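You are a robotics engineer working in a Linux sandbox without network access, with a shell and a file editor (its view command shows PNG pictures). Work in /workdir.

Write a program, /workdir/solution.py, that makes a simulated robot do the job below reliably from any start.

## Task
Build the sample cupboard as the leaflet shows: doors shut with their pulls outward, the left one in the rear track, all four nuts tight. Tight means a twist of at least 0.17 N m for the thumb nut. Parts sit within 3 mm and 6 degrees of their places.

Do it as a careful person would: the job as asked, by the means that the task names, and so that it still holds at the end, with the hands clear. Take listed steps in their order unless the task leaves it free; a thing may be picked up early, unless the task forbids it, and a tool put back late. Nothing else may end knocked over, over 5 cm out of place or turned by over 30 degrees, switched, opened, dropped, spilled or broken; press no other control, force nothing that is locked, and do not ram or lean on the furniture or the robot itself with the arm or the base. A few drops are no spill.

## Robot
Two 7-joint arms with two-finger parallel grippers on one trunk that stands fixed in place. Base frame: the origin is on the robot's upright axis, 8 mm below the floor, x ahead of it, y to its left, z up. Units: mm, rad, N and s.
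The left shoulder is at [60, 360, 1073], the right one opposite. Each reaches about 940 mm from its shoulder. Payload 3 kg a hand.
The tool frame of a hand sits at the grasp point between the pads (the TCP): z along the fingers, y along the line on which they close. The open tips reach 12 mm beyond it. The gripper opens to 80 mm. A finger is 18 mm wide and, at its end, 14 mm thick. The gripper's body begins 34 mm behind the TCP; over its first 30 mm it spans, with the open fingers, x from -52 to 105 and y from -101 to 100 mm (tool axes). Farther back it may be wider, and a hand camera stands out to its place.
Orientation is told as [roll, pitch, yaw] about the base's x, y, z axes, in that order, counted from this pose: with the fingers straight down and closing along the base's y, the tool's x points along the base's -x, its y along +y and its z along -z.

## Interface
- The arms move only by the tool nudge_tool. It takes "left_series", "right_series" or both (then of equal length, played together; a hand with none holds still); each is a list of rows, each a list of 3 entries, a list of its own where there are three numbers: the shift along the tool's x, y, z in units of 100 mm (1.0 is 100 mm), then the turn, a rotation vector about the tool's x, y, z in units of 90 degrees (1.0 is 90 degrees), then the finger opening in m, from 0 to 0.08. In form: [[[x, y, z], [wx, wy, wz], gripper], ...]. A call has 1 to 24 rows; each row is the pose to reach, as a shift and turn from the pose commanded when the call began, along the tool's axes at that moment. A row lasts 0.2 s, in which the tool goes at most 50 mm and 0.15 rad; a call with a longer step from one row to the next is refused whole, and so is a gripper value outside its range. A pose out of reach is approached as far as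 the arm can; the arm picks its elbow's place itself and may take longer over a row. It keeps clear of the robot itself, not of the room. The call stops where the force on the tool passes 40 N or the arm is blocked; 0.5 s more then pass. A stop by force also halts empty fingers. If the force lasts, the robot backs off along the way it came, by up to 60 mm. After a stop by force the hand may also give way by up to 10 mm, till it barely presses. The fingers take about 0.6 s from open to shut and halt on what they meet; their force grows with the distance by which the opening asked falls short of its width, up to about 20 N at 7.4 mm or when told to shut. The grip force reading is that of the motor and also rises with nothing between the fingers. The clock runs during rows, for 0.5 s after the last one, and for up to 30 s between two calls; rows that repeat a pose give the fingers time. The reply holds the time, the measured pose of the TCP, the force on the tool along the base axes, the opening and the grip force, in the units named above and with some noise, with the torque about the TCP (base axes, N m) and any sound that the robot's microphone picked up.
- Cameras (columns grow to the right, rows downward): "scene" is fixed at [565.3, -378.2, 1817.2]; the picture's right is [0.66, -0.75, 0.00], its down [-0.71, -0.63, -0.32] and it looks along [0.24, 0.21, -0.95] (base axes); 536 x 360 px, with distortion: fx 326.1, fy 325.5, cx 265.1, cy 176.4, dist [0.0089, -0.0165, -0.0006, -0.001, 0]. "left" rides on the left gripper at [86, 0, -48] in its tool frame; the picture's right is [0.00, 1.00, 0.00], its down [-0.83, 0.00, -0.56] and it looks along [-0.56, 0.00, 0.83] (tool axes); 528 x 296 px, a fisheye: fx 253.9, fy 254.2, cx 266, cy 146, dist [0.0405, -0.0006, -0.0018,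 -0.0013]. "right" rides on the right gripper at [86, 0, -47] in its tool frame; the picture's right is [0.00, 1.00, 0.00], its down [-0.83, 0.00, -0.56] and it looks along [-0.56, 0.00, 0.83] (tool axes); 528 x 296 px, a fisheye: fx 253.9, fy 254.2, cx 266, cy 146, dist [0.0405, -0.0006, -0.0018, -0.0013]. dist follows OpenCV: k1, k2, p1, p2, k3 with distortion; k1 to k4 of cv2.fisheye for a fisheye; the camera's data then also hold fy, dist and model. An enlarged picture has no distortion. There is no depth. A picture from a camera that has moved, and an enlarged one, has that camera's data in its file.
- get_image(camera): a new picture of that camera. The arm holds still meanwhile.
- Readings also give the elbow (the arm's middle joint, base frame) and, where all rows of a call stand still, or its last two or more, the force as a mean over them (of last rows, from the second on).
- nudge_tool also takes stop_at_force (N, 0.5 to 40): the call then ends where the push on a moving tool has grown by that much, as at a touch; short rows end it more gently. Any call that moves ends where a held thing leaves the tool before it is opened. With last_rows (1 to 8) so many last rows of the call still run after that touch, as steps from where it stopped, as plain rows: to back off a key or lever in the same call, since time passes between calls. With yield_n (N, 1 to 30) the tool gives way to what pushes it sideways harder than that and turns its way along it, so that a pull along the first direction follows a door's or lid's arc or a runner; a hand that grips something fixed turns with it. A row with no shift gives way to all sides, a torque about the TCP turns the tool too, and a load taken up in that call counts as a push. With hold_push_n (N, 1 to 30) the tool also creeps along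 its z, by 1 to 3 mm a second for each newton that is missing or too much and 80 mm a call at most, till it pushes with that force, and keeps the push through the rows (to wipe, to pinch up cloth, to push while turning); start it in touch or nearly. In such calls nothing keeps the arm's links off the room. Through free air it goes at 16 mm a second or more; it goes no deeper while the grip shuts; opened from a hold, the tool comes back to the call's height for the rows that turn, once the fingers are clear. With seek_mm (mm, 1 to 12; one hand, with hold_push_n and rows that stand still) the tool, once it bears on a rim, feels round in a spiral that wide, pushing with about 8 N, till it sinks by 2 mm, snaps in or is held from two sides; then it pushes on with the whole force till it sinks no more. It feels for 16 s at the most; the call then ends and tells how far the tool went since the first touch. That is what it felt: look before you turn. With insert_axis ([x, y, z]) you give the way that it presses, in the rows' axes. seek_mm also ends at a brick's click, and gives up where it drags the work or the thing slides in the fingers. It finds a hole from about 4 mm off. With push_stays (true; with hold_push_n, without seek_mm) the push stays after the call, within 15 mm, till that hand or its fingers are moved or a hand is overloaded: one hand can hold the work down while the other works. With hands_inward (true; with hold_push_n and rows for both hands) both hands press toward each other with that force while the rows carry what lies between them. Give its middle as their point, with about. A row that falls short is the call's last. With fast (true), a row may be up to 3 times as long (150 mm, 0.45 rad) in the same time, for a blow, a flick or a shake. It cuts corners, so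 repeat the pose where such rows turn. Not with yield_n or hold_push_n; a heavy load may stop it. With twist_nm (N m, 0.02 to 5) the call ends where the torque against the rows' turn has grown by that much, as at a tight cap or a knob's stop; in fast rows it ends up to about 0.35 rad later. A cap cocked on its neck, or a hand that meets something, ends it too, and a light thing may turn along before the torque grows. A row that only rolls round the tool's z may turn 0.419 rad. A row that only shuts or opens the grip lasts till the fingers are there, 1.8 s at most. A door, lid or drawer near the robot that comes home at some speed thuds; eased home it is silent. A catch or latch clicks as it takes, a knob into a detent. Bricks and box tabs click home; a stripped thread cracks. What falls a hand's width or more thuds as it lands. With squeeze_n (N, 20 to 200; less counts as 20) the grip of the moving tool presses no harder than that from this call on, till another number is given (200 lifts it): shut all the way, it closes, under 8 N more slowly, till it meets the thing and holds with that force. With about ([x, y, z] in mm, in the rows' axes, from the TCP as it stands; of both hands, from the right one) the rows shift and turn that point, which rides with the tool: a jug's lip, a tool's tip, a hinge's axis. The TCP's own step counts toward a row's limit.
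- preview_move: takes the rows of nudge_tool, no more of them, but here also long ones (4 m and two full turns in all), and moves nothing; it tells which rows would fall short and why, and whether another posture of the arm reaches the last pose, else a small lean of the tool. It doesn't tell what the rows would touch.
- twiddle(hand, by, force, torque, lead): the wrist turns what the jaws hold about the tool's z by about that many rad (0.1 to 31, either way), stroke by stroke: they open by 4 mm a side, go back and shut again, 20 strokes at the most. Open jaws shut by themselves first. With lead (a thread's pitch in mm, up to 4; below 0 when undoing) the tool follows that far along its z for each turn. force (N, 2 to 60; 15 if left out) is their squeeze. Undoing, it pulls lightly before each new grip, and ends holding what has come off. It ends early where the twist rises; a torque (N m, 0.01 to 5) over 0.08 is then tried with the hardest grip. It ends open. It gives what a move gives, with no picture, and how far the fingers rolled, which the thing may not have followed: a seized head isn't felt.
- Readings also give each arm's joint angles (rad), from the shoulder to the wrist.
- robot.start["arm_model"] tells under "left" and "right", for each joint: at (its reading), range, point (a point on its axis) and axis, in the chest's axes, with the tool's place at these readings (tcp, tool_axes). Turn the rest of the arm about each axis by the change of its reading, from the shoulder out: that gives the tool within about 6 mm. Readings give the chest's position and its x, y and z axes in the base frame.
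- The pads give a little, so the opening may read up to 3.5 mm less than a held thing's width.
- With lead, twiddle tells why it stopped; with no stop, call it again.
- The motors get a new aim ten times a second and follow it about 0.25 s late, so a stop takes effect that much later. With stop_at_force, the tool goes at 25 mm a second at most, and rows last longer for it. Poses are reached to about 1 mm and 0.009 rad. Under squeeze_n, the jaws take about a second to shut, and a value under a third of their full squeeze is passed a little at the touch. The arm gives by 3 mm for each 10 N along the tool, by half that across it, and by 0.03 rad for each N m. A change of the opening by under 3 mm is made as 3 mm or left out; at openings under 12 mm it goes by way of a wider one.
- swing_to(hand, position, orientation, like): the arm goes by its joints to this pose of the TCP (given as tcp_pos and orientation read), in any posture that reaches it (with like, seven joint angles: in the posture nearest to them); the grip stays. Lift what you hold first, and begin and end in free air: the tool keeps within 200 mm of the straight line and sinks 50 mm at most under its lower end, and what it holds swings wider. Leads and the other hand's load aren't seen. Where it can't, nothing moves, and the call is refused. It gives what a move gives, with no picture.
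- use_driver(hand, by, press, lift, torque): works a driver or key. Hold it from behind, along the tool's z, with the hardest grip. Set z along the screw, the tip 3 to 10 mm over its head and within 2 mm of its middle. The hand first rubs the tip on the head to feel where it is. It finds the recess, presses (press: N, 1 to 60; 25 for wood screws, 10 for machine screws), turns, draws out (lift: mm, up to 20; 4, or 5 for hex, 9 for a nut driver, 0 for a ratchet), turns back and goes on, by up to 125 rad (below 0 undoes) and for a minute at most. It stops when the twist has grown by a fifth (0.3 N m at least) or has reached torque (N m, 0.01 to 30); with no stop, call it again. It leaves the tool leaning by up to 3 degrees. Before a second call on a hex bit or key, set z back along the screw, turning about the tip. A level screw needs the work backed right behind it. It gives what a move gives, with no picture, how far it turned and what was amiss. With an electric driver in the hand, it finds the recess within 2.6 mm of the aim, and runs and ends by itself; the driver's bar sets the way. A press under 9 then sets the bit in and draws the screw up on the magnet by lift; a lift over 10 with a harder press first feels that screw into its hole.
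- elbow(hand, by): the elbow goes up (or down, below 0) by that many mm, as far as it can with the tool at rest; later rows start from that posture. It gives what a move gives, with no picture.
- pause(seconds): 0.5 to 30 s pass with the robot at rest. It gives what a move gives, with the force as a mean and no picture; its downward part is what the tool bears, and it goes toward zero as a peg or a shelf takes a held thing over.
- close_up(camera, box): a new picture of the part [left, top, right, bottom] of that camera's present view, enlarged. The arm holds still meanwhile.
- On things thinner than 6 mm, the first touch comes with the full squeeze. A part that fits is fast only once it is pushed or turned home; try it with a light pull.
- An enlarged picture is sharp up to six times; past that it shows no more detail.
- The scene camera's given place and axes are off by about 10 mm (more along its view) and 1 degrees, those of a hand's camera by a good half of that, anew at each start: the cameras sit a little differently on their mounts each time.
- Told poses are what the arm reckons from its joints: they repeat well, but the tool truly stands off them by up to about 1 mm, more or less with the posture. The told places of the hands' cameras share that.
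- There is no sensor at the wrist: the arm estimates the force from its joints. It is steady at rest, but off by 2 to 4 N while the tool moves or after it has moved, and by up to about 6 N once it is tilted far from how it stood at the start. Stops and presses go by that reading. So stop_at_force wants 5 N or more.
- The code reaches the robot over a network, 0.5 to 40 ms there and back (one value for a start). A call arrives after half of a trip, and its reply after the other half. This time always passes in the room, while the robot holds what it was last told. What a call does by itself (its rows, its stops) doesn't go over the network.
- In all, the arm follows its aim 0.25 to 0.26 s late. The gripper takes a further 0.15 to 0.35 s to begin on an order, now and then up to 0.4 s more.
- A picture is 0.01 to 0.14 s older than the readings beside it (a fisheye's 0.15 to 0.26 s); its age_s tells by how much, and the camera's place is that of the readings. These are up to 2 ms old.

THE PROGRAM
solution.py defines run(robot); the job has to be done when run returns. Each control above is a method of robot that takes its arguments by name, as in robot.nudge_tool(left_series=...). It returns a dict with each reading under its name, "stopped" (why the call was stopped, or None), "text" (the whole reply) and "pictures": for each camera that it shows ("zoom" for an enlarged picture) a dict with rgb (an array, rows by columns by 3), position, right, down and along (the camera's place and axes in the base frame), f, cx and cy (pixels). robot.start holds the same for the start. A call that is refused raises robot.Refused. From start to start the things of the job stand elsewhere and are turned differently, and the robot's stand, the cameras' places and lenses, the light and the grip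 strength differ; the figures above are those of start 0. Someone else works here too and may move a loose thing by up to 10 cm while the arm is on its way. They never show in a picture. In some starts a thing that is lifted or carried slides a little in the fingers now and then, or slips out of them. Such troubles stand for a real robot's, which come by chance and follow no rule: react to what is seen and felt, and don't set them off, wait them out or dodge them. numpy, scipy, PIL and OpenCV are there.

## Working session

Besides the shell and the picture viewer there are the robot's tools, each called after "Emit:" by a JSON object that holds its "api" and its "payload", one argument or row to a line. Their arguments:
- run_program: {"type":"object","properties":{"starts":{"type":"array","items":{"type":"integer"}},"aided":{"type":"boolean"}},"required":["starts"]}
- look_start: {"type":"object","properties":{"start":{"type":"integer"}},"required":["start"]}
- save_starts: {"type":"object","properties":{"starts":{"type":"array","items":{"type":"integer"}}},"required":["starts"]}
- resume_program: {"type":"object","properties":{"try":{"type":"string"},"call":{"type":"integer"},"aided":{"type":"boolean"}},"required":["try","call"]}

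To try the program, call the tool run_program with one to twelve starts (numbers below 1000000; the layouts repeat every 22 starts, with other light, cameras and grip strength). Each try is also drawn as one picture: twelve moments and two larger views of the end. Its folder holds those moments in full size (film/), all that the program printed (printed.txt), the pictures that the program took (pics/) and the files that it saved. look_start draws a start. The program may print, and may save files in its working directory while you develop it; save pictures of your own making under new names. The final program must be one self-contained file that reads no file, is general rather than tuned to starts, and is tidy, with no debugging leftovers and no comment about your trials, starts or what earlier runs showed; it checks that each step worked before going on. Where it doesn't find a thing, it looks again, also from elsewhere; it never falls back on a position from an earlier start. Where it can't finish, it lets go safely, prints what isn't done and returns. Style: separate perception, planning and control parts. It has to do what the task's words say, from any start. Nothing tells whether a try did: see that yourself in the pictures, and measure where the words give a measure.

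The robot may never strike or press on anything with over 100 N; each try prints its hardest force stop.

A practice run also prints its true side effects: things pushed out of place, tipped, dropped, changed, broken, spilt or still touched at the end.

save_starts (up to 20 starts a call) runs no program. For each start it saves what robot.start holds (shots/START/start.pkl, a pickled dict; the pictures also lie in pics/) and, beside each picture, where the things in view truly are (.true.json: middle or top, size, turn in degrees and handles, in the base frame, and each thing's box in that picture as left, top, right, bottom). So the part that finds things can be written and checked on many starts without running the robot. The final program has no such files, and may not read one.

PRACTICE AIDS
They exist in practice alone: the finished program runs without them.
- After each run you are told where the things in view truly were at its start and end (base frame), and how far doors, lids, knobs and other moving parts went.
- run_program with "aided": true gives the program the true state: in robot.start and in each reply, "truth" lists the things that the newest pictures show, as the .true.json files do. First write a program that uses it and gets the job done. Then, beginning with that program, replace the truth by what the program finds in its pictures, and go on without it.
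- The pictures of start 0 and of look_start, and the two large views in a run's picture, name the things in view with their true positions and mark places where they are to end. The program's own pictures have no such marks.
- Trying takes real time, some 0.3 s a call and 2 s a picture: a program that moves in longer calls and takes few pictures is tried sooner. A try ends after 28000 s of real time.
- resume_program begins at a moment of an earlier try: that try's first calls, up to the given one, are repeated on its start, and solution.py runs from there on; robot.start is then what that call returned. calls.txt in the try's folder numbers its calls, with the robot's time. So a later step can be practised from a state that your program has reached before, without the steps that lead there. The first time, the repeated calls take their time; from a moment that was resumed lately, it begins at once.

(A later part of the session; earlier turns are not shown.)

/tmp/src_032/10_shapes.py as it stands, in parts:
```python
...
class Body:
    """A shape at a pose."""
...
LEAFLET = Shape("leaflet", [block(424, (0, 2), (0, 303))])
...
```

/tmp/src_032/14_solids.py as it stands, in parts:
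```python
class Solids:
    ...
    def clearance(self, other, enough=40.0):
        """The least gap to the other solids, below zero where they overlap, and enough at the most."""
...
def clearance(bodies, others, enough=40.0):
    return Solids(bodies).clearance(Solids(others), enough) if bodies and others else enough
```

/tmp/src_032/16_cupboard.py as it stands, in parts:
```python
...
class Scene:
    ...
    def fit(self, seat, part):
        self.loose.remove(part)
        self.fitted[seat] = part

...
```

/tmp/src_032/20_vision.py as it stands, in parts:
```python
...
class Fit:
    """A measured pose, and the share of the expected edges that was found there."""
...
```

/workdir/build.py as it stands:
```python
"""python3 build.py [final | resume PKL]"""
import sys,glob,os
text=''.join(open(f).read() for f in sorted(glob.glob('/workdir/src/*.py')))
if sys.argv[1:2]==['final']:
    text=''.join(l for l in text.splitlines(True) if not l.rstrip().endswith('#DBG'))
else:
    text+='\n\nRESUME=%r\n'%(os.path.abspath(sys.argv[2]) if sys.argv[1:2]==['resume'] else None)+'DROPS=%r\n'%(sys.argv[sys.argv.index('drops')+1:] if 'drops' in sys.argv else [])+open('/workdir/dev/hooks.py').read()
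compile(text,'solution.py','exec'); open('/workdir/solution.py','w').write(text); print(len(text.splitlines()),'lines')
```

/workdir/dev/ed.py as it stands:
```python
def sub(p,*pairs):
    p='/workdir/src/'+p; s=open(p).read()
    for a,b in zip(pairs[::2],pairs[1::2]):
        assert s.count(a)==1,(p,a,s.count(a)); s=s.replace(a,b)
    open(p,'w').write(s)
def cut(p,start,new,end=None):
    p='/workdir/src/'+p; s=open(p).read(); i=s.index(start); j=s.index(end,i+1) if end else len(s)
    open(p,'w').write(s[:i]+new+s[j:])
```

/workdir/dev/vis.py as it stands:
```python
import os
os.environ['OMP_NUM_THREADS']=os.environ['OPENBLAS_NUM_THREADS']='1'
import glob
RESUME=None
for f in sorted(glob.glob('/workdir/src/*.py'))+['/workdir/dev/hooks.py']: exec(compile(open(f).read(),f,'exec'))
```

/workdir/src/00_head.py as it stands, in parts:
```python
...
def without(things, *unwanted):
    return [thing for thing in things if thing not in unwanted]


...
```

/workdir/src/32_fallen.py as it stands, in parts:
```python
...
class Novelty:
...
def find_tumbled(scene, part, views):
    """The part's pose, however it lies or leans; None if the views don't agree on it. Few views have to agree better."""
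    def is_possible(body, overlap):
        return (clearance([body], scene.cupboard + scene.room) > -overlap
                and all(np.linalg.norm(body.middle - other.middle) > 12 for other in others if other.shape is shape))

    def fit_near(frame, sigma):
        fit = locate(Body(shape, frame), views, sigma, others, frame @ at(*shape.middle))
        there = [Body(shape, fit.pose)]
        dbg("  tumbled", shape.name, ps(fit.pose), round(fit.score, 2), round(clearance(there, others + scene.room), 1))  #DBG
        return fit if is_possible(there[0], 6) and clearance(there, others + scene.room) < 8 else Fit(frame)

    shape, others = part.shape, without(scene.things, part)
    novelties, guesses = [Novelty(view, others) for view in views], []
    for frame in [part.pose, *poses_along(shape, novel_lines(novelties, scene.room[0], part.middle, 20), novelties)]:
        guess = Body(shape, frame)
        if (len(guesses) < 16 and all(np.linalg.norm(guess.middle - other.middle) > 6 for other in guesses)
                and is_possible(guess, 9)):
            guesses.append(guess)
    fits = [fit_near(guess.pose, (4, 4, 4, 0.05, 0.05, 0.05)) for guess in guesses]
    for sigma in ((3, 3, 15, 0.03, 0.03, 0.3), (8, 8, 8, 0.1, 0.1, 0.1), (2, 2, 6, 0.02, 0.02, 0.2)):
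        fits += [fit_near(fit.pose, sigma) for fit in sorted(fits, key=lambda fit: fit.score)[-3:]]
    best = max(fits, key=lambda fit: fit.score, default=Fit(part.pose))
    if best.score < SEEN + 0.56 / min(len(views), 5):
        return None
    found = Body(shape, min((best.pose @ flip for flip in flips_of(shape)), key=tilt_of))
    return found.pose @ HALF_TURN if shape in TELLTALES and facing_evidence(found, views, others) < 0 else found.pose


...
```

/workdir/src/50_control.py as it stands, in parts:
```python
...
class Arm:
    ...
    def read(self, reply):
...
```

View /tmp/m.png

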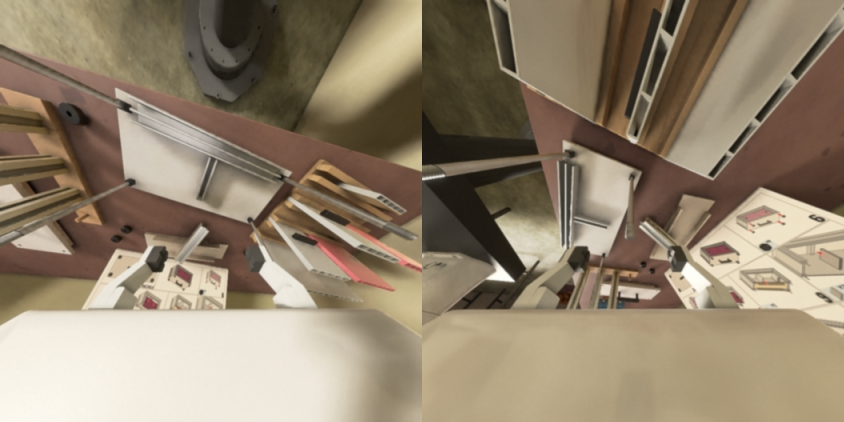

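```bash
cd /workdir && cat src/10_shapes.py src/12_robot.py
```

```text
# ======================================================================
# The kit's shapes
# ======================================================================


def span(value):
    """A (low, high) pair, or a width that is centred on zero."""
    return (-value / 2, value / 2) if np.isscalar(value) else tuple(sorted(value))


def block(x, y, z):
    return np.array([span(x), span(y), span(z)], float).T


def around(middle, width):
    return middle - width / 2, middle + width / 2


class Shape:
    """Blocks and upright cylinders, with the edges that a camera sees of them.

    The origin is the middle of the foot. rods are (x, y, radius, low, high),
    rings are (centre, radius, axis) and lines are pairs of points on a face.
    The true edges stray from these by about roughness.
    """

    def __init__(self, name, blocks=(), rods=(), rings=(), lines=(), symmetry=2, roughness=0.12):
        self.name, self.symmetry, self.roughness = name, symmetry, roughness
        self.blocks = np.array(blocks, float).reshape(-1, 2, 3)
        self.rods = np.array(rods, float).reshape(-1, 5)
        self.solids = np.array(list(self.blocks) + [
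            block(around(x, 2 * r), around(y, 2 * r), (low, high)) for x, y, r, low, high in rods])
        self.low, self.high = self.solids[:, 0].min(0), self.solids[:, 1].max(0)
        self.middle = (self.low + self.high) / 2
        self.height = self.high[2]
        self.corners = np.array(list(itertools.product(*zip(self.low, self.high))))
        self.rounding = np.r_[np.zeros(len(self.blocks)), np.ptp(self.solids[len(self.blocks):], axis=1).min(1) / 2]
        self.rings, self.lines = rings, lines

    @cached_property
    def pieces(self):
        pieces = [edge for low, high in self.blocks for edge in self._block_edges(low, high)]
        pieces += [self._line(*ends) for ends in self.lines]
        pieces += [arc for ring in self.rings for arc in self._ring(*ring)]
        return [piece for piece in pieces if len(piece[0])]

    @cached_property
    def edges(self):
        return self._joined(self.pieces)

    @cached_property
    def creases(self):
        return self._joined([edge for low, high in self.blocks for edge in self._block_edges(low, high, 3)] or self.pieces)

    @staticmethod
    def _joined(pieces):
        numbers = [np.full(len(points), k) for k, (points, _) in enumerate(pieces)]
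        return (np.concatenate([p for p, _ in pieces]), np.concatenate([t for _, t in pieces]),
                np.concatenate(numbers))

    @staticmethod
    def _line(start, end):
        start, end = np.array(start, float), np.array(end, float)
        length, tangent = np.linalg.norm(end - start), unit(end - start)
        along = np.linspace(1, length - 1, int(length - 0.9) if length > 3.5 else 0)
        return start + along[:, None] * tangent, np.tile(tangent, (len(along), 1))

    @staticmethod
    def _ring(centre, radius, axis):
        first, second = np.eye(3)[(axis + 1) % 3], np.eye(3)[(axis + 2) % 3]
        angles = np.linspace(0, 2 * np.pi, 4 * int(2 * radius + 0.1), endpoint=False)
        for arc in np.split(angles[:, None], 4):
            yield (np.array(centre) + radius * (np.cos(arc) * first + np.sin(arc) * second),
                   np.cos(arc) * second - np.sin(arc) * first)

    def _block_edges(self, low, high, quarters=1):
        """The stretches of a block's edges that the whole shape surrounds by so many quarters."""
        for axis in range(3):
            others = [k for k in range(3) if k != axis]
            for corner in itertools.product(*[(low[k], high[k]) for k in others]):
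                start, end = low.copy(), high.copy()
                start[others] = end[others] = corner
                points, tangents = self._line(start, end)
                filled = np.zeros(len(points), int)
                for signs in itertools.product((-0.2, 0.2), repeat=2):
                    probe = points[:, None].copy()
                    probe[:, 0, others] += signs
                    filled += ((probe > self.blocks[:, 0]) & (probe < self.blocks[:, 1])).all(2).any(1)
                yield points[filled == quarters], tangents[filled == quarters]

    def edges_from(self, eye):
        """Points, tangents and edge numbers, with the cylinders' outlines as seen from eye."""
        if not len(self.rods):
            return self.edges
        pieces = list(self.pieces)
        for x, y, radius, low, high in self.rods:
            towards = np.arctan2(eye[1] - y, eye[0] - x)
            half = np.arccos(min(1.0, radius / (np.hypot(eye[0] - x, eye[1] - y) + 1e-9)))
            for angle in (towards - half, towards + half):
                u, v = x + radius * np.cos(angle), y + radius * np.sin(angle)
                pieces.append(self._line((u, v, low), (u, v, high)))
        return self._joined(pieces)

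    def hides(self, points, eye, margin):
        """Which points the shape, grown by margin, hides from eye."""
        ray = eye - points
        ray[np.abs(ray) < 1e-9] = 1e-9

        def crossing(low, high, origin, way):
            a, b = (low - margin - origin) / way, (high + margin - origin) / way
            return np.maximum(np.minimum(a, b).max(-1), 0), np.minimum(np.maximum(a, b).min(-1), 1)

        hidden = np.zeros(len(points), bool)
        near = np.flatnonzero(np.less(*crossing(self.low, self.high, points, ray)))
        if not len(near):
            return hidden
        points, ray = points[near], ray[near]
        hit = np.less(*crossing(self.blocks[:, 0], self.blocks[:, 1], points[:, None], ray[:, None])).any(1)
        for x, y, radius, low, high in self.rods:
            enter, leave = crossing(low, high, points[:, 2:], ray[:, 2:])
            offset, square = points[:, :2] - (x, y), (ray[:, :2] ** 2).sum(1)
            closest = np.clip(-(offset * ray[:, :2]).sum(1) / square, enter, leave)
            gap = np.linalg.norm(offset + closest[:, None] * ray[:, :2], axis=1)
            hit |= (enter < leave) & (gap < radius + margin)
        hidden[near] = hit
        return hidden


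@dataclass(eq=False)
class Body:
    """A shape at a pose."""
    shape: Shape
    pose: np.ndarray

    @property
    def middle(self):
        return apply(self.pose, self.shape.middle)

    @property
    def corners(self):
        return apply(self.pose, self.shape.corners)

    def spans(self, point):
        """Whether the point lies over or under this body."""
        point = apply(inverse(self.pose), point)
        return bool(((point > self.shape.low) & (point < self.shape.high))[:2].all())

    def carries(self, part):
        """Whether the part stands on this body."""
        foot = apply(inverse(self.pose), part.pose[:3, 3]) - 4 * UP
        return bool(((foot > self.shape.low) & (foot < self.shape.high)).all()) and tilt_of(part.pose) < 0.2


def fluted_panel(name, width, height, flutes, blocks=(), rings=(), symmetry=2):
    """A twin-wall panel; the mouths of its flutes show in its upper and lower edge."""
    pitch = (width - 1.25) / flutes
    lines = []
    for k, z in itertools.product(range(flutes), (0, height)):
        left, right = around((k - (flutes - 1) / 2) * pitch, pitch - 1.25)
        mouth = [(left, -2.75, z), (right, -2.75, z), (right, 2.75, z), (left, 2.75, z)]
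        lines += list(zip(mouth, mouth[1:] + mouth[:1]))
    return Shape(name, [block(width, 8, (0, height)), *blocks], rings=rings, lines=lines, symmetry=symmetry)


FLOOR = 15.0            # the base plate's upper face above the table
ROD_TIP = 169.0
ROD_PLACES = [(x, y) for y in (55.0, -55.0) for x in (-135.0, 135.0)]
POST_HEIGHT = 130.0
ROOF = FLOOR + POST_HEIGHT + 10     # the top's upper face
SIGNS = (-1, 1)

# The cupboard's front is towards -y; its left side, seen from there, towards -x.
BASE = Shape(
    "base",
    [block(299.7, 139.7, (3.7, FLOOR))]
    + [block(around(x, 9.7), around(y, 9.7), (FLOOR, FLOOR + 14)) for x, y in ROD_PLACES]
    + [block(241.8, around(y, 1.95), (FLOOR, FLOOR + 20)) for y in (-66.6, -55, -43.4)]
    + [block(around(6 * s, 1.95), (-43, 40.5), (FLOOR, FLOOR + 15)) for s in SIGNS]
    + [block(13.95, (40.5, 42.4), (FLOOR, FLOOR + 15))],
    rods=[(x, y, 2.95, FLOOR + 14, ROD_TIP - 1.5) for x, y in ROD_PLACES],
    rings=[((x, y, ROD_TIP - 0.3), 2.0, 2) for x, y in ROD_PLACES], symmetry=1)
POST = Shape(
    "corner post",
    [block((4.7 * a, 12.8 * a), (4.7 * b, 12.8 * b), (0, POST_HEIGHT)) for a in SIGNS for b in SIGNS]
    + [block((5.5 * s, 8 * s), 16, (0, POST_HEIGHT)) for s in SIGNS]
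    + [block(16, (5.5 * s, 8 * s), (0, POST_HEIGHT)) for s in SIGNS], symmetry=4)
BACK = fluted_panel("back panel", 252.4, 129.4, 15)
SIDE = fluted_panel("side panel", 92.4, 129.4, 5, [block(59.8, (-16, -4), (61.3, 68.3))], symmetry=1)
DIVIDER = fluted_panel("divider", 78, 68, 5)
DOOR = fluted_panel("door", 128, 126, 8, symmetry=1,
                    rings=[((-42, 4.1 * s, 63), r, 1) for s in SIGNS for r in (8.4, 11.5)])
PANELS = (BACK, SIDE, DIVIDER, DOOR)
SHELF = Shape("shelf", [block(258, 80, (0, 8))] + [block(199.6, (34.2 * s, 38.9 * s), (8, 24)) for s in SIGNS])
TOP = Shape(
    "top",
    [block(299.7, 139.7, (0, 10)), block(110, 13.2, (32.8, 45.8))]
    + [block(around(46 * s, 11.4), 11.4, (10, 32.8)) for s in SIGNS]
    + [block(236, around(y, 2), (-8, 0)) for y in (-68.4, -41.6)],
    rings=[((x, y, 10), 4.05, 2) for x, y in ROD_PLACES], symmetry=1)
NUT = Shape("thumb nut", rods=[(0, 0, 11.75, 4.8, 15.3), (0, 0, 8, 0, 16)], symmetry=0, roughness=0.4,
            rings=[((0, 0, z), radius, 2) for z, radius in ((15.3, 11.75), (16, 3.1), (4.8, 11.75), (0, 7.8), (0, 3.1))])
RACK_SLOTS = (-93, -31, 31, 93)
RACK_FLOOR = 9.0
RACK = Shape("rack", [block(250, 216, (0, 8))]
             + [block(250, around(y + 9.8 * s, 9.8), (8, 30)) for y in RACK_SLOTS for s in SIGNS])
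PEGS = (-90, -30, 30, 90)
STAND = Shape("stand", [block(240, 47.6, (0, 12))] + [block(around(x, 7.5), 7.5, (12, 37)) for x in PEGS])
BEARER = Shape("bearer", [block(240, 24, (0, 5))] + [block(around(100 * s, 20), 112, (0, 14)) for s in SIGNS])
LEAFLET = Shape("leaflet", [block(424, (0, 2), (0, 303))])

# The edges that tell a part's front from its back.
TELLTALES = {
    BASE: Shape("tracks", BASE.blocks[5:8]),
    SIDE: Shape("ledge", SIDE.blocks[1:]),
    DOOR: Shape("pull", [block(1, 1, (62, 63))], rings=DOOR.rings),
    TOP: Shape("rail", TOP.blocks[4:5]),
}
HALF_TURN = at(yaw=np.pi)


def flips_of(shape):
    """The ways up in which a shape is the same: posts and panels may be turned over."""
    over = pose((0, 0, shape.height), (np.pi, 0, 0) if shape is DOOR else (0, np.pi, 0))
    return [at(), over] if shape in (POST, *PANELS) else [at()]


# A nut rests upright, on its side or upside down; its footing is the point under the knob's middle.
NUT_RESTS = [at(z=level) @ pose(turn=(0, k * np.pi / 2, 0)) @ at(z=-10) for k, level in enumerate((10, 11.75, 6))]


def rest_of(frame):
    """The way of resting into which a nut settles from that pose."""
    return NUT_RESTS[round(tilt_of(frame) / (np.pi / 2))]


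def footing(frame):
    return frame @ inverse(rest_of(frame))


def is_fallen(part):
    return part.shape is NUT and rest_of(part.pose) is not NUT_RESTS[0]


# How the kit comes: each group's first member carries the others.
RACKED = [Body(RACK, at()), Body(DIVIDER, at(30, RACK_SLOTS[0], RACK_FLOOR)), Body(BACK, at(0, RACK_SLOTS[3], RACK_FLOOR))] + [
    Body(shape, at(x, y, RACK_FLOOR)) for shape, x in ((SIDE, 80), (DOOR, -62)) for y in RACK_SLOTS[1:3]]
STANDING = [Body(STAND, at())] + [Body(POST, at(x, 0, 12)) for x in PEGS]
LEANING_LEAFLET = Body(LEAFLET, pose((0, 0, 2), (-np.pi / 6, 0, 0)))
KIT = [RACKED, STANDING, [Body(SHELF, at())], [Body(TOP, at(z=14))]]


# ======================================================================
# The robot's shapes
# ======================================================================

FINGER_TIP = 10.0       # how far the pads reach beyond the TCP
PAD_MIDDLE = 2.5
PAD_REAR = -5.3
WRIST_TO_TCP = 207.0
WRIST_OFFSET = 88.0
ELBOW_OFFSET = 82.5
UPPER_ARM_LENGTH = 316.0
FOREARM_LENGTH = 384.0
ELBOW_SIZE = 128.0      # the elbow's middle keeps at least so far from a wall

PALM = Shape("palm", [block(48, 203, (-66, -33.5)), block(64, 203, (-105, -60)), block((-53, 0), 90, (-100, -44))],
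             rods=[(0, 0, 48, -WRIST_TO_TCP - 95, -70)])
CAMERA = Shape("camera", [block((20, 106), 64, (-95, -33.5))], rods=[(45, 45 * s, 24, -150, -100) for s in SIGNS])
# Seen from the wrist, the elbow lies towards -z and the other arm towards +y.
WRIST = Shape("wrist", rods=[(0, 0, 52, -135, 65)])
FOREARM = Shape("forearm", rods=[(0, 90, 42, -270, 40), (0, 45, 52, -330, -130), (0, 0, 62, -FOREARM_LENGTH - 60, -150)])
UPPER_ARM = Shape("upper arm", rods=[(0, 0, 90, 0, UPPER_ARM_LENGTH + 90)])


@cache
def fingers(gap):
    return Shape("fingers", [block(width, (s * (gap / 2 + inner), s * (gap / 2 + outer)), z) for s in SIGNS
                             for width, inner, outer, z in ((18, 0, 14, (PAD_REAR, FINGER_TIP)),
                                                            (20, 7, 21, (-14, -5)), (22, 7, 27, (-34, -14)))])


@cache
def finger_marks(gap):
    """The edges of the fingertips that the hand's own camera sees clearly."""
    lines = [((9, 1, FINGER_TIP), (9, 13, FINGER_TIP)), ((9, 9.1, PAD_REAR), (9, 9.1, 9)),
             ((9, 14, PAD_REAR), (9, 14, 8)), ((-9, 0, PAD_REAR), (-9, 7, PAD_REAR)),
             ((9, 0, PAD_REAR), (9, 8, PAD_REAR))]
    return Shape("finger marks", [block(1, 1, (-60, -59))],
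                 lines=[[(x, s * (gap / 2 + y), z) for x, y, z in line] for s in SIGNS for line in lines])


class Chain:
    """An arm's joints, from the model that the robot tells."""

    def __init__(self, model, chest, tool):
        self.zero, self.tool = np.array(model["at"]), tool
        self.points, self.axes = apply(chest, model["point"]), unit(np.array(model["axis"]) @ chest[:3, :3].T)
        self.ranges = np.array(model["range"])

    def allows(self, joints):
        return (np.abs(joints - self.ranges.mean(1)) < np.ptp(self.ranges, axis=1) / 2 - 0.03).all()

    def forward(self, joints):
        """The tool's pose, the elbow, and how each joint moves the tool."""
        moved, points, axes = np.eye(4), [], []
        for point, axis, angle in zip(self.points, self.axes, joints - self.zero):
            points.append(apply(moved, point))
            axes.append(moved[:3, :3] @ axis)
            moved = moved @ pose(point, axis * angle) @ pose(-point)
        tool = moved @ self.tool
        return tool, points[3], np.c_[np.cross(axes, tool[:3, 3] - points), axes].T

    def reach(self, joints, goal):
        """The joint angles and the elbow at a nearby pose, reached as rows do it: with the least change."""
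        for _ in range(3):
            tool, elbow, slope = self.forward(joints)
            joints = joints + np.linalg.pinv(slope) @ np.r_[(goal - tool)[:3, 3], turn_of(goal @ inverse(tool))]
        return joints, elbow

    def swivels(self, joints, sign):
        """Joint angles and elbows as the arm swivels one way round with its tool at rest."""
        tool, _, slope = self.forward(joints)
        way = sign * np.linalg.svd(slope)[2][-1]
        for _ in range(8):
            idle = np.linalg.svd(self.forward(joints)[2])[2][-1]
            way = idle * np.sign(idle @ way)
            joints, elbow = self.reach(joints + 0.28 * way, tool)
            yield joints, elbow
```

```bash
cd /workdir && cat src/50_control.py
```

```text
# ======================================================================
# Control
# ======================================================================

ROW_LENGTH, ROW_ANGLE, ROLL_ANGLE, ROWS_A_CALL = 45.0, 0.142, 0.4, 20
WIDE_OPEN = 80.0
SURROUNDINGS = 55.0 * np.vstack([np.eye(3), -np.eye(3)])    # a view shows at least so much round its target


class Camera:
    """A hand's fisheye camera."""

    def __init__(self, picture, tool):
        self.mount = inverse(tool) @ camera_pose(picture)
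        self.offset = Offset(np.eye(4))
        self.focal = picture["f"]
        self.centre = np.array([picture["cx"], picture["cy"]])
        self.distortion = np.r_[np.array(picture["dist"])[3::-1], 1.0]
        self.size = np.array(np.shape(picture["rgb"])[1::-1])

    def pose(self, tool):
        return tool @ self.mount @ self.offset.pose

    def pixels(self, tool, points):
        local = apply(inverse(self.pose(tool)), points)
        angle = np.minimum(1.4, np.arctan2(np.linalg.norm(local[:, :2], axis=1), local[:, 2]))
        radius = self.focal * angle * np.polyval(self.distortion, angle ** 2)
        return self.centre + radius[:, None] * unit(local[:, :2])

    def would_see(self, tool, points, bodies):
        """Which points would be in the picture, with none of the bodies before them."""
        pixels = self.pixels(tool, points)
        seen = ((pixels > 4) & (pixels < self.size - 4)).all(1)
        return unhidden(points, seen, self.pose(tool)[:3, 3], [*hand_bodies(tool, WIDE_OPEN)[:2], *bodies], -0.3)


class Link:
    """The robot's two arms; every reply updates the readings of both."""

    def __init__(self, robot):
        self.robot = robot
        self.arms = [Arm(self, side, robot.start) for side in SIDES]

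    def other(self, arm):
        return without(self.arms, arm)[0]

    def call(self, control, **arguments):
        try:
            reply = getattr(self.robot, control)(**arguments)
        except self.robot.Refused as refusal:
            raise Trouble(f"the robot refused {control}: {refusal}") from refusal
        for arm in self.arms:
            arm.read(reply)
        return reply


class Arm:
    """One arm: its readings, the pose last commanded, its camera and what it holds."""

    def __init__(self, link, side, start):
        self.link, self.side = link, side
        self.sign = 1 if side == "left" else -1
        self.part = self.hold = self.origin = None
        self.read(start)
        self.aim, self.opening = self.tool, min(self.gap, WIDE_OPEN)
        self.at_rest = True
        model = start["arm_model"][side]
        chest = pose(start["chest position"], Rotation.from_matrix(np.transpose(start["chest axes"])).as_rotvec())
        self.chain = Chain(model, chest, self.tool)
        self.shoulder = self.chain.points[0]
        self.wall = at(y=abs(self.shoulder[1]) + ELBOW_SIZE + 20)      # supposed to be close by till it is seen
        self.roll_range = np.sort(np.sign(np.dot(model["axis"][-1], model["tool_axes"][2])) * np.array(model["range"][-1]))
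        self.camera = Camera(start["pictures"][side], self.tool)
        self.homes = [self.before_shoulder(250, inward, 110) for inward in (80, -30, -150)]

    def wall_gap(self, point):
        return (self.wall[:3, 3] - point) @ self.wall[:3, 1]

    def before_shoulder(self, ahead, inward, up):
        """The pose with the fingers down at this offset from the shoulder."""
        return pose(self.shoulder + (ahead, -self.sign * inward, up)) @ FINGERS_DOWN

    def read(self, reply):
        if f"{self.side}_tcp_pos" in reply:
            turn = Rotation.from_euler("xyz", reply[f"{self.side}_orientation"]).as_rotvec()
            self.stands_at(pose(reply[f"{self.side}_tcp_pos"], turn) @ FINGERS_DOWN)
            self.force = np.array(reply[f"{self.side}_contact_force"])
            self.moment = np.array(reply[f"{self.side}_moment"])
            self.joints = np.array(reply[f"{self.side}_joint angles"])
            self.gap = max(0.0, reply[f"{self.side}_finger_gap"])

    def stands_at(self, tool):
        self.tool = tool
        if self.part:
            self.part.pose = tool @ self.hold

    @property
    def load(self):
        """What the hand holds, in the tool's frame."""
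        return Body(self.part.shape, self.hold) if self.part else None

    def bodies(self, tool=None):
        """The arm and its load, as they stand or as they would with the tool elsewhere."""
        tool = self.tool if tool is None else tool
        return Posture(self, tool).bodies(self.gap) + ([Body(self.part.shape, tool @ self.hold)] if self.part else [])

    def _series(self, frames):
        steps = [step_between(self.aim, frame) for frame in frames]
        return {f"{self.side}_series": [[(step[:3] / 100).tolist(), (step[3:] / (np.pi / 2)).tolist(), self.opening / 1000]
                                        for step in steps]}

    def _drive(self, control, goal, **arguments):
        """Makes a call that moves the tool; tells whether it got to the goal."""
        reply = self.link.call(control, **arguments)
        arrived = not reply["stopped"] and not any("out of reach" in key for key in reply)
        self.aim, self.at_rest = goal if arrived else self.tool, False
        self.check_hold()
        return arrived

    def check_hold(self):
        """Notices a part that has left the fingers; it is supposed back where it came from, or under the hand."""
        if self.part and self.gap < HANDLING[self.part.shape].thickness / 2:
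            part, self.part = self.part, None
            dbg("SLIP", ps(part.pose), ps(self.origin))  #DBG
            way = (part.pose - self.origin)[:2, 3]
            part.pose = at(*way) @ self.origin if np.linalg.norm(way) > 10 else self.origin
            raise Slipped(part, "slipped out of the fingers")

    def follow(self, frames, **limits):
        """Leads the tool through the poses, one a row; tells whether it got to the end."""
        batches = [frames[first:first + ROWS_A_CALL] for first in range(0, len(frames), ROWS_A_CALL)]
        return all(self._drive("nudge_tool", batch[-1], **self._series(batch), **limits) for batch in batches)

    def move(self, goal, row=ROW_LENGTH, **limits):
        return self.follow(between(self.aim, goal, row, ROW_ANGLE), **limits)

    def travel(self, frames):
        """Follows a route of close poses, fast but gently at both ends; tells whether the arm could reach them all."""
        rows = [self.aim]
        for k, (frame, following) in enumerate(zip(frames, frames[1:])):
            length, angle = distance(rows[-1], following)
            if length > ROW_LENGTH or angle > ROW_ANGLE or k in (0, len(frames) - 2):
                rows.append(frame)
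        rows = rows[1:] + frames[-1:]
        while rows:
            batch = rows[:self.set_elbow(rows[:ROWS_A_CALL])]
            if not batch or any("fall short" in key for key in self.link.call("preview_move", **self._series(batch))):
                dbg("SHORT", self.side, len(batch), len(rows))  #DBG
                return False
            if not self.follow(batch):
                raise Trouble(f"the {self.side} arm was stopped on its way")
            rows = rows[len(batch):]
        self.set_elbow([self.aim])
        return True

    def set_elbow(self, rows):
        """Swivels the elbow, if that helps it to keep to its plan along the rows; tells how many it can then do."""
        swivel, count = plan_swivel(self, rows)
        swivel and dbg("  swivel", self.side, len(swivel), count, len(rows))  #DBG
        for joints in swivel:
            turn = Rotation.from_matrix((self.aim @ FINGERS_DOWN)[:3, :3]).as_euler("xyz")
            if not self._drive("swing_to", self.aim, hand=self.side, position=self.aim[:3, 3].tolist(),
                               orientation=turn.tolist(), like=joints.tolist()):
                raise Trouble(f"the {self.side} elbow was stopped")
        return count

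    def wind_back(self, start, opening):
        """Opens the fingers and rolls the hand back to the start of a stroke."""
        self.set_fingers(opening)
        angle = yaw_of(inverse(start) @ self.aim)
        rolls = [start @ at(yaw=yaw) for yaw in np.linspace(angle, 0, int(abs(angle) / ROLL_ANGLE) + 2)]
        if not (self.move(rolls[0]) and self.follow(rolls[1:])):
            raise Trouble(f"the {self.side} hand can't turn back")

    def set_fingers(self, opening):
        """Opens or shuts the fingers and waits till they have stopped."""
        self.opening = opening
        self.follow([self.aim] * 3)
        for _ in range(4):
            before = self.gap
            if abs(self.gap - opening) < 3:
                return
            self.follow([self.aim])
            if abs(self.gap - before) < 0.5:
                return

    def rest(self):
        if not self.at_rest:
            self.link.call("pause", seconds=0.7)
            for arm in self.link.arms:
                arm.at_rest = True

    def _close_up(self, box):
        for arm in self.link.arms:
            arm.rest()
        picture = self.link.call("close_up", camera=self.side, box=np.ravel(box).tolist())["pictures"]["zoom"]
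        self.stands_at(camera_pose(picture) @ inverse(self.camera.mount))
        return picture

    def exact_tool(self):
        """The tool's pose as told with a picture, which is steadier than the readings."""
        self._close_up([self.camera.centre - 20, self.camera.centre + 20])
        self.check_hold()
        return self.tool

    def look(self, *targets, offset=None):
        """An enlarged view of each set of points that lies before the camera."""
        views = []
        for points in targets:
            pixels = self.camera.pixels(self.tool, np.vstack([points, np.mean(points, axis=0) + SURROUNDINGS]))
            box = np.clip([pixels.min(0) - 4, pixels.max(0) + 4], 0, self.camera.size)
            if (box[1] - box[0]).min() >= 8:
                picture = self._close_up(box)
                arms = hand_bodies(self.tool, self.gap)[:2] + self.link.other(self).bodies()[:6]
                views.append(View(picture, offset or self.camera.offset, arms))
        return views
```

```bash
cd /workdir && cat > /tmp/e.py <<'EOF'
exec(open('/workdir/dev/ed.py').read())
sub('32_fallen.py',
"return fit if is_possible(there[0], 6) and clearance(there, others + scene.room) < 8 else Fit(frame)",
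"return fit if is_possible(there, 6) and clearance([there], supports) < 8 else Fit(frame)",
"there = [Body(shape, fit.pose)]","there = Body(shape, fit.pose)",
"round(clearance(there, others + scene.room), 1))  #DBG","round(clearance([there], supports), 1))  #DBG",
"    shape, others = part.shape, without(scene.things, part)\n",
"    shape, others = part.shape, without(scene.things, part)\n    supports = [scene.room[0], *(thing for thing in others if thing.shape is not LEAFLET)]\n")
EOF
python3 /tmp/e.py; python3 build.py; (python3 dev/tumb.py 0 2 > /tmp/tumb0.txt & python3 dev/tumb.py 1 2 > /tmp/tumb1.txt; wait); cat /tmp/tumb0.txt /tmp/tumb1.txt | sort | awk '{print}' | grep -v "err [01] " | cut -c1-90 | head -60; cat /tmp/tumb?.txt | grep -c "err [01] "
```

```text
3017 lines
   035 179 0385 bearer 0.0 [0. 0. 0.]
   035 179 0419 corner post 0.68 [-0. -6. 37.]
   035 179 0465 bearer 0.0 [0. 0. 0.]
   035 179 0469 bearer 0.0 [0. 0. 0.]
   035 179 0478 bearer 0.0 [0. 0. 0.]
   035 179 1058 bearer 0.66 [ 3.  0. -2.]
   035 182 0360 shelf 0.88 [  1. -11.  83.]
   035 182 0372 shelf 0.86 [  1. -11.  84.]
   035 185 0239 base 0.86 [ 0.  3. -5.]
   035 185 0319 shelf 0.85 [2. 3. 7.]
   035 185 0380 shelf 0.88 [0. 3. 3.]
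   035 195 0308 shelf 0.86 [  0.   5. -30.]
031 155 0576 divi v2 tilt 0 err None best [0.72, 0.65, 0.57] 3s
031 155 0584 divi v3 tilt 0 err 22 best [0.87, 0.87, 0.87] 4s
032 168 0284 corn v2 tilt 0 err None best [0.76, 0.75, 0.74] 3s
032 176 0305 corn v2 tilt 78 err None best [0.62, 0.6, 0.6] 3s
032 176 0313 corn v3 tilt 78 err None best [0.62, 0.59, 0.58] 5s
034 188 0213 corn v2 tilt 80 err None best [0.77, 0.76, 0.75] 3s
034 188 0274 corn v2 tilt 90 err None best [0.84, 0.79, 0.74] 4s
034 188 0294 corn v2 tilt 90 err None best [0.5, 0.49, 0.48] 4s
034 188 0323 corn v2 tilt 90 err None best [0.75, 0.74, 0.72] 3s
034 195 0234 corn v2 tilt 74 err None best [0.77, 0.59, 0.58] 3s
034 197 0232 corn v2 tilt 90 err 2 best [0.91, 0.91, 0.91] 4s
034 197 0264 corn v2 tilt 90 err 3 best [0.84, 0.84, 0.84] 4s
034 197 0406 corn v2 tilt 100 err None best [0.53, 0.53, 0.53] 3s
034 197 0419 corn v3 tilt 100 err None best [0.56, 0.52, 0.51] 4s
035 179 0375 corn v2 tilt 82 err None best [0.61, 0.6, 0.59] 3s
035 179 0381 corn v3 tilt 82 err None best [0.58, 0.56, 0.52] 5s
035 179 0450 corn v2 tilt 82 err None best [0.74, 0.55, 0.5] 4s
035 179 0951 top v2 tilt 12 err None best [0.56, 0.5, 0.5] 3s
035 179 0961 top v3 tilt 30 err None best [0.49, 0.49, 0.48] 6s
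035 179 0965 top v4 tilt 6 err None best [0.46, 0.43, 0.43] 7s
035 179 0975 top v5 tilt 6 err None best [0.5, 0.5, 0.5] 9s
035 179 0981 top v6 tilt 6 err None best [0.5, 0.49, 0.49] 11s
035 179 0987 top v6 tilt 6 err None best [0.57, 0.57, 0.57] 11s
035 179 0994 top v6 tilt 6 err None best [0.46, 0.44, 0.44] 11s
035 179 1000 top v6 tilt 6 err None best [0.55, 0.48, 0.47] 11s
035 179 1006 top v6 tilt 6 err None best [0.53, 0.51, 0.49] 12s
035 179 1082 top v17 tilt 6 err None best [0.43, 0.41, 0.41] 39s
035 182 0352 corn v2 tilt 79 err None best [0.5, 0.5, 0.5] 3s
035 182 0439 corn v2 tilt 90 err None best [0.64, 0.59, 0.55] 3s
035 185 0268 corn v2 tilt 0 err None best [0.67, 0.67, 0.67] 3s
035 185 0354 corn v2 tilt 90 err 114 best [0.85, 0.85, 0.85] 3s
035 185 0380 corn v2 tilt 90 err 158 best [0.78, 0.78, 0.78] 3s
035 185 0431 corn v2 tilt 0 err None best [0.75, 0.75, 0.74] 3s
36
```

```bash
cd /workdir && cat dev/all.sh; (timeout 500 python3 dev/rehearse.py 110 2>&1 | tail -5 | cut -c1-200) & (timeout 500 python3 dev/rehearse.py 121 2>&1 | tail -5 | cut -c1-200); wait; python3 build.py
```

```text
cd /workdir; timeout 1500 python3 dev/rehearse.py $(seq 110 120) > /tmp/r1 2>&1 & timeout 1500 python3 dev/rehearse.py $(seq 121 131) > /tmp/r2 2>&1; wait
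cat /tmp/r1 /tmp/r2 | sed -E 's/[a-z]+:[lr]0\.[0-7] //g; s/thum:/n/g; s/corn:/p/g; s/\.[0-9]( |\()/ /g'; python3 mont.py /tmp/a.png 4 0.85 /tmp/map1*.png
121 thum:r0.4 thum:r0.6 thum:l1.0 thum:l0.8 base:l0.2 [53s] corn:l0.3 corn:l0.3 corn:l0.4 corn:l1.0 back:l0.0 side:l0.8 side:l0.7 divi:l0.8 shel:l0.4 door:l0.8 door:l0.1 [-142,,370,,260] top:r2.4 thum
110 thum:r0.5 thum:l0.4 thum:l0.3 thum:l0.3 base:r0.1 shel:r3.1 [76s] corn:r0.5 corn:r0.3 corn:r0.2 corn:r0.3 back:l2.5 side:l1.5 side:l0.6 divi:l0.7 shel:r2.0 door:l1.2 door:l0.9 [198,366,251] top:r0
3017 lines
```

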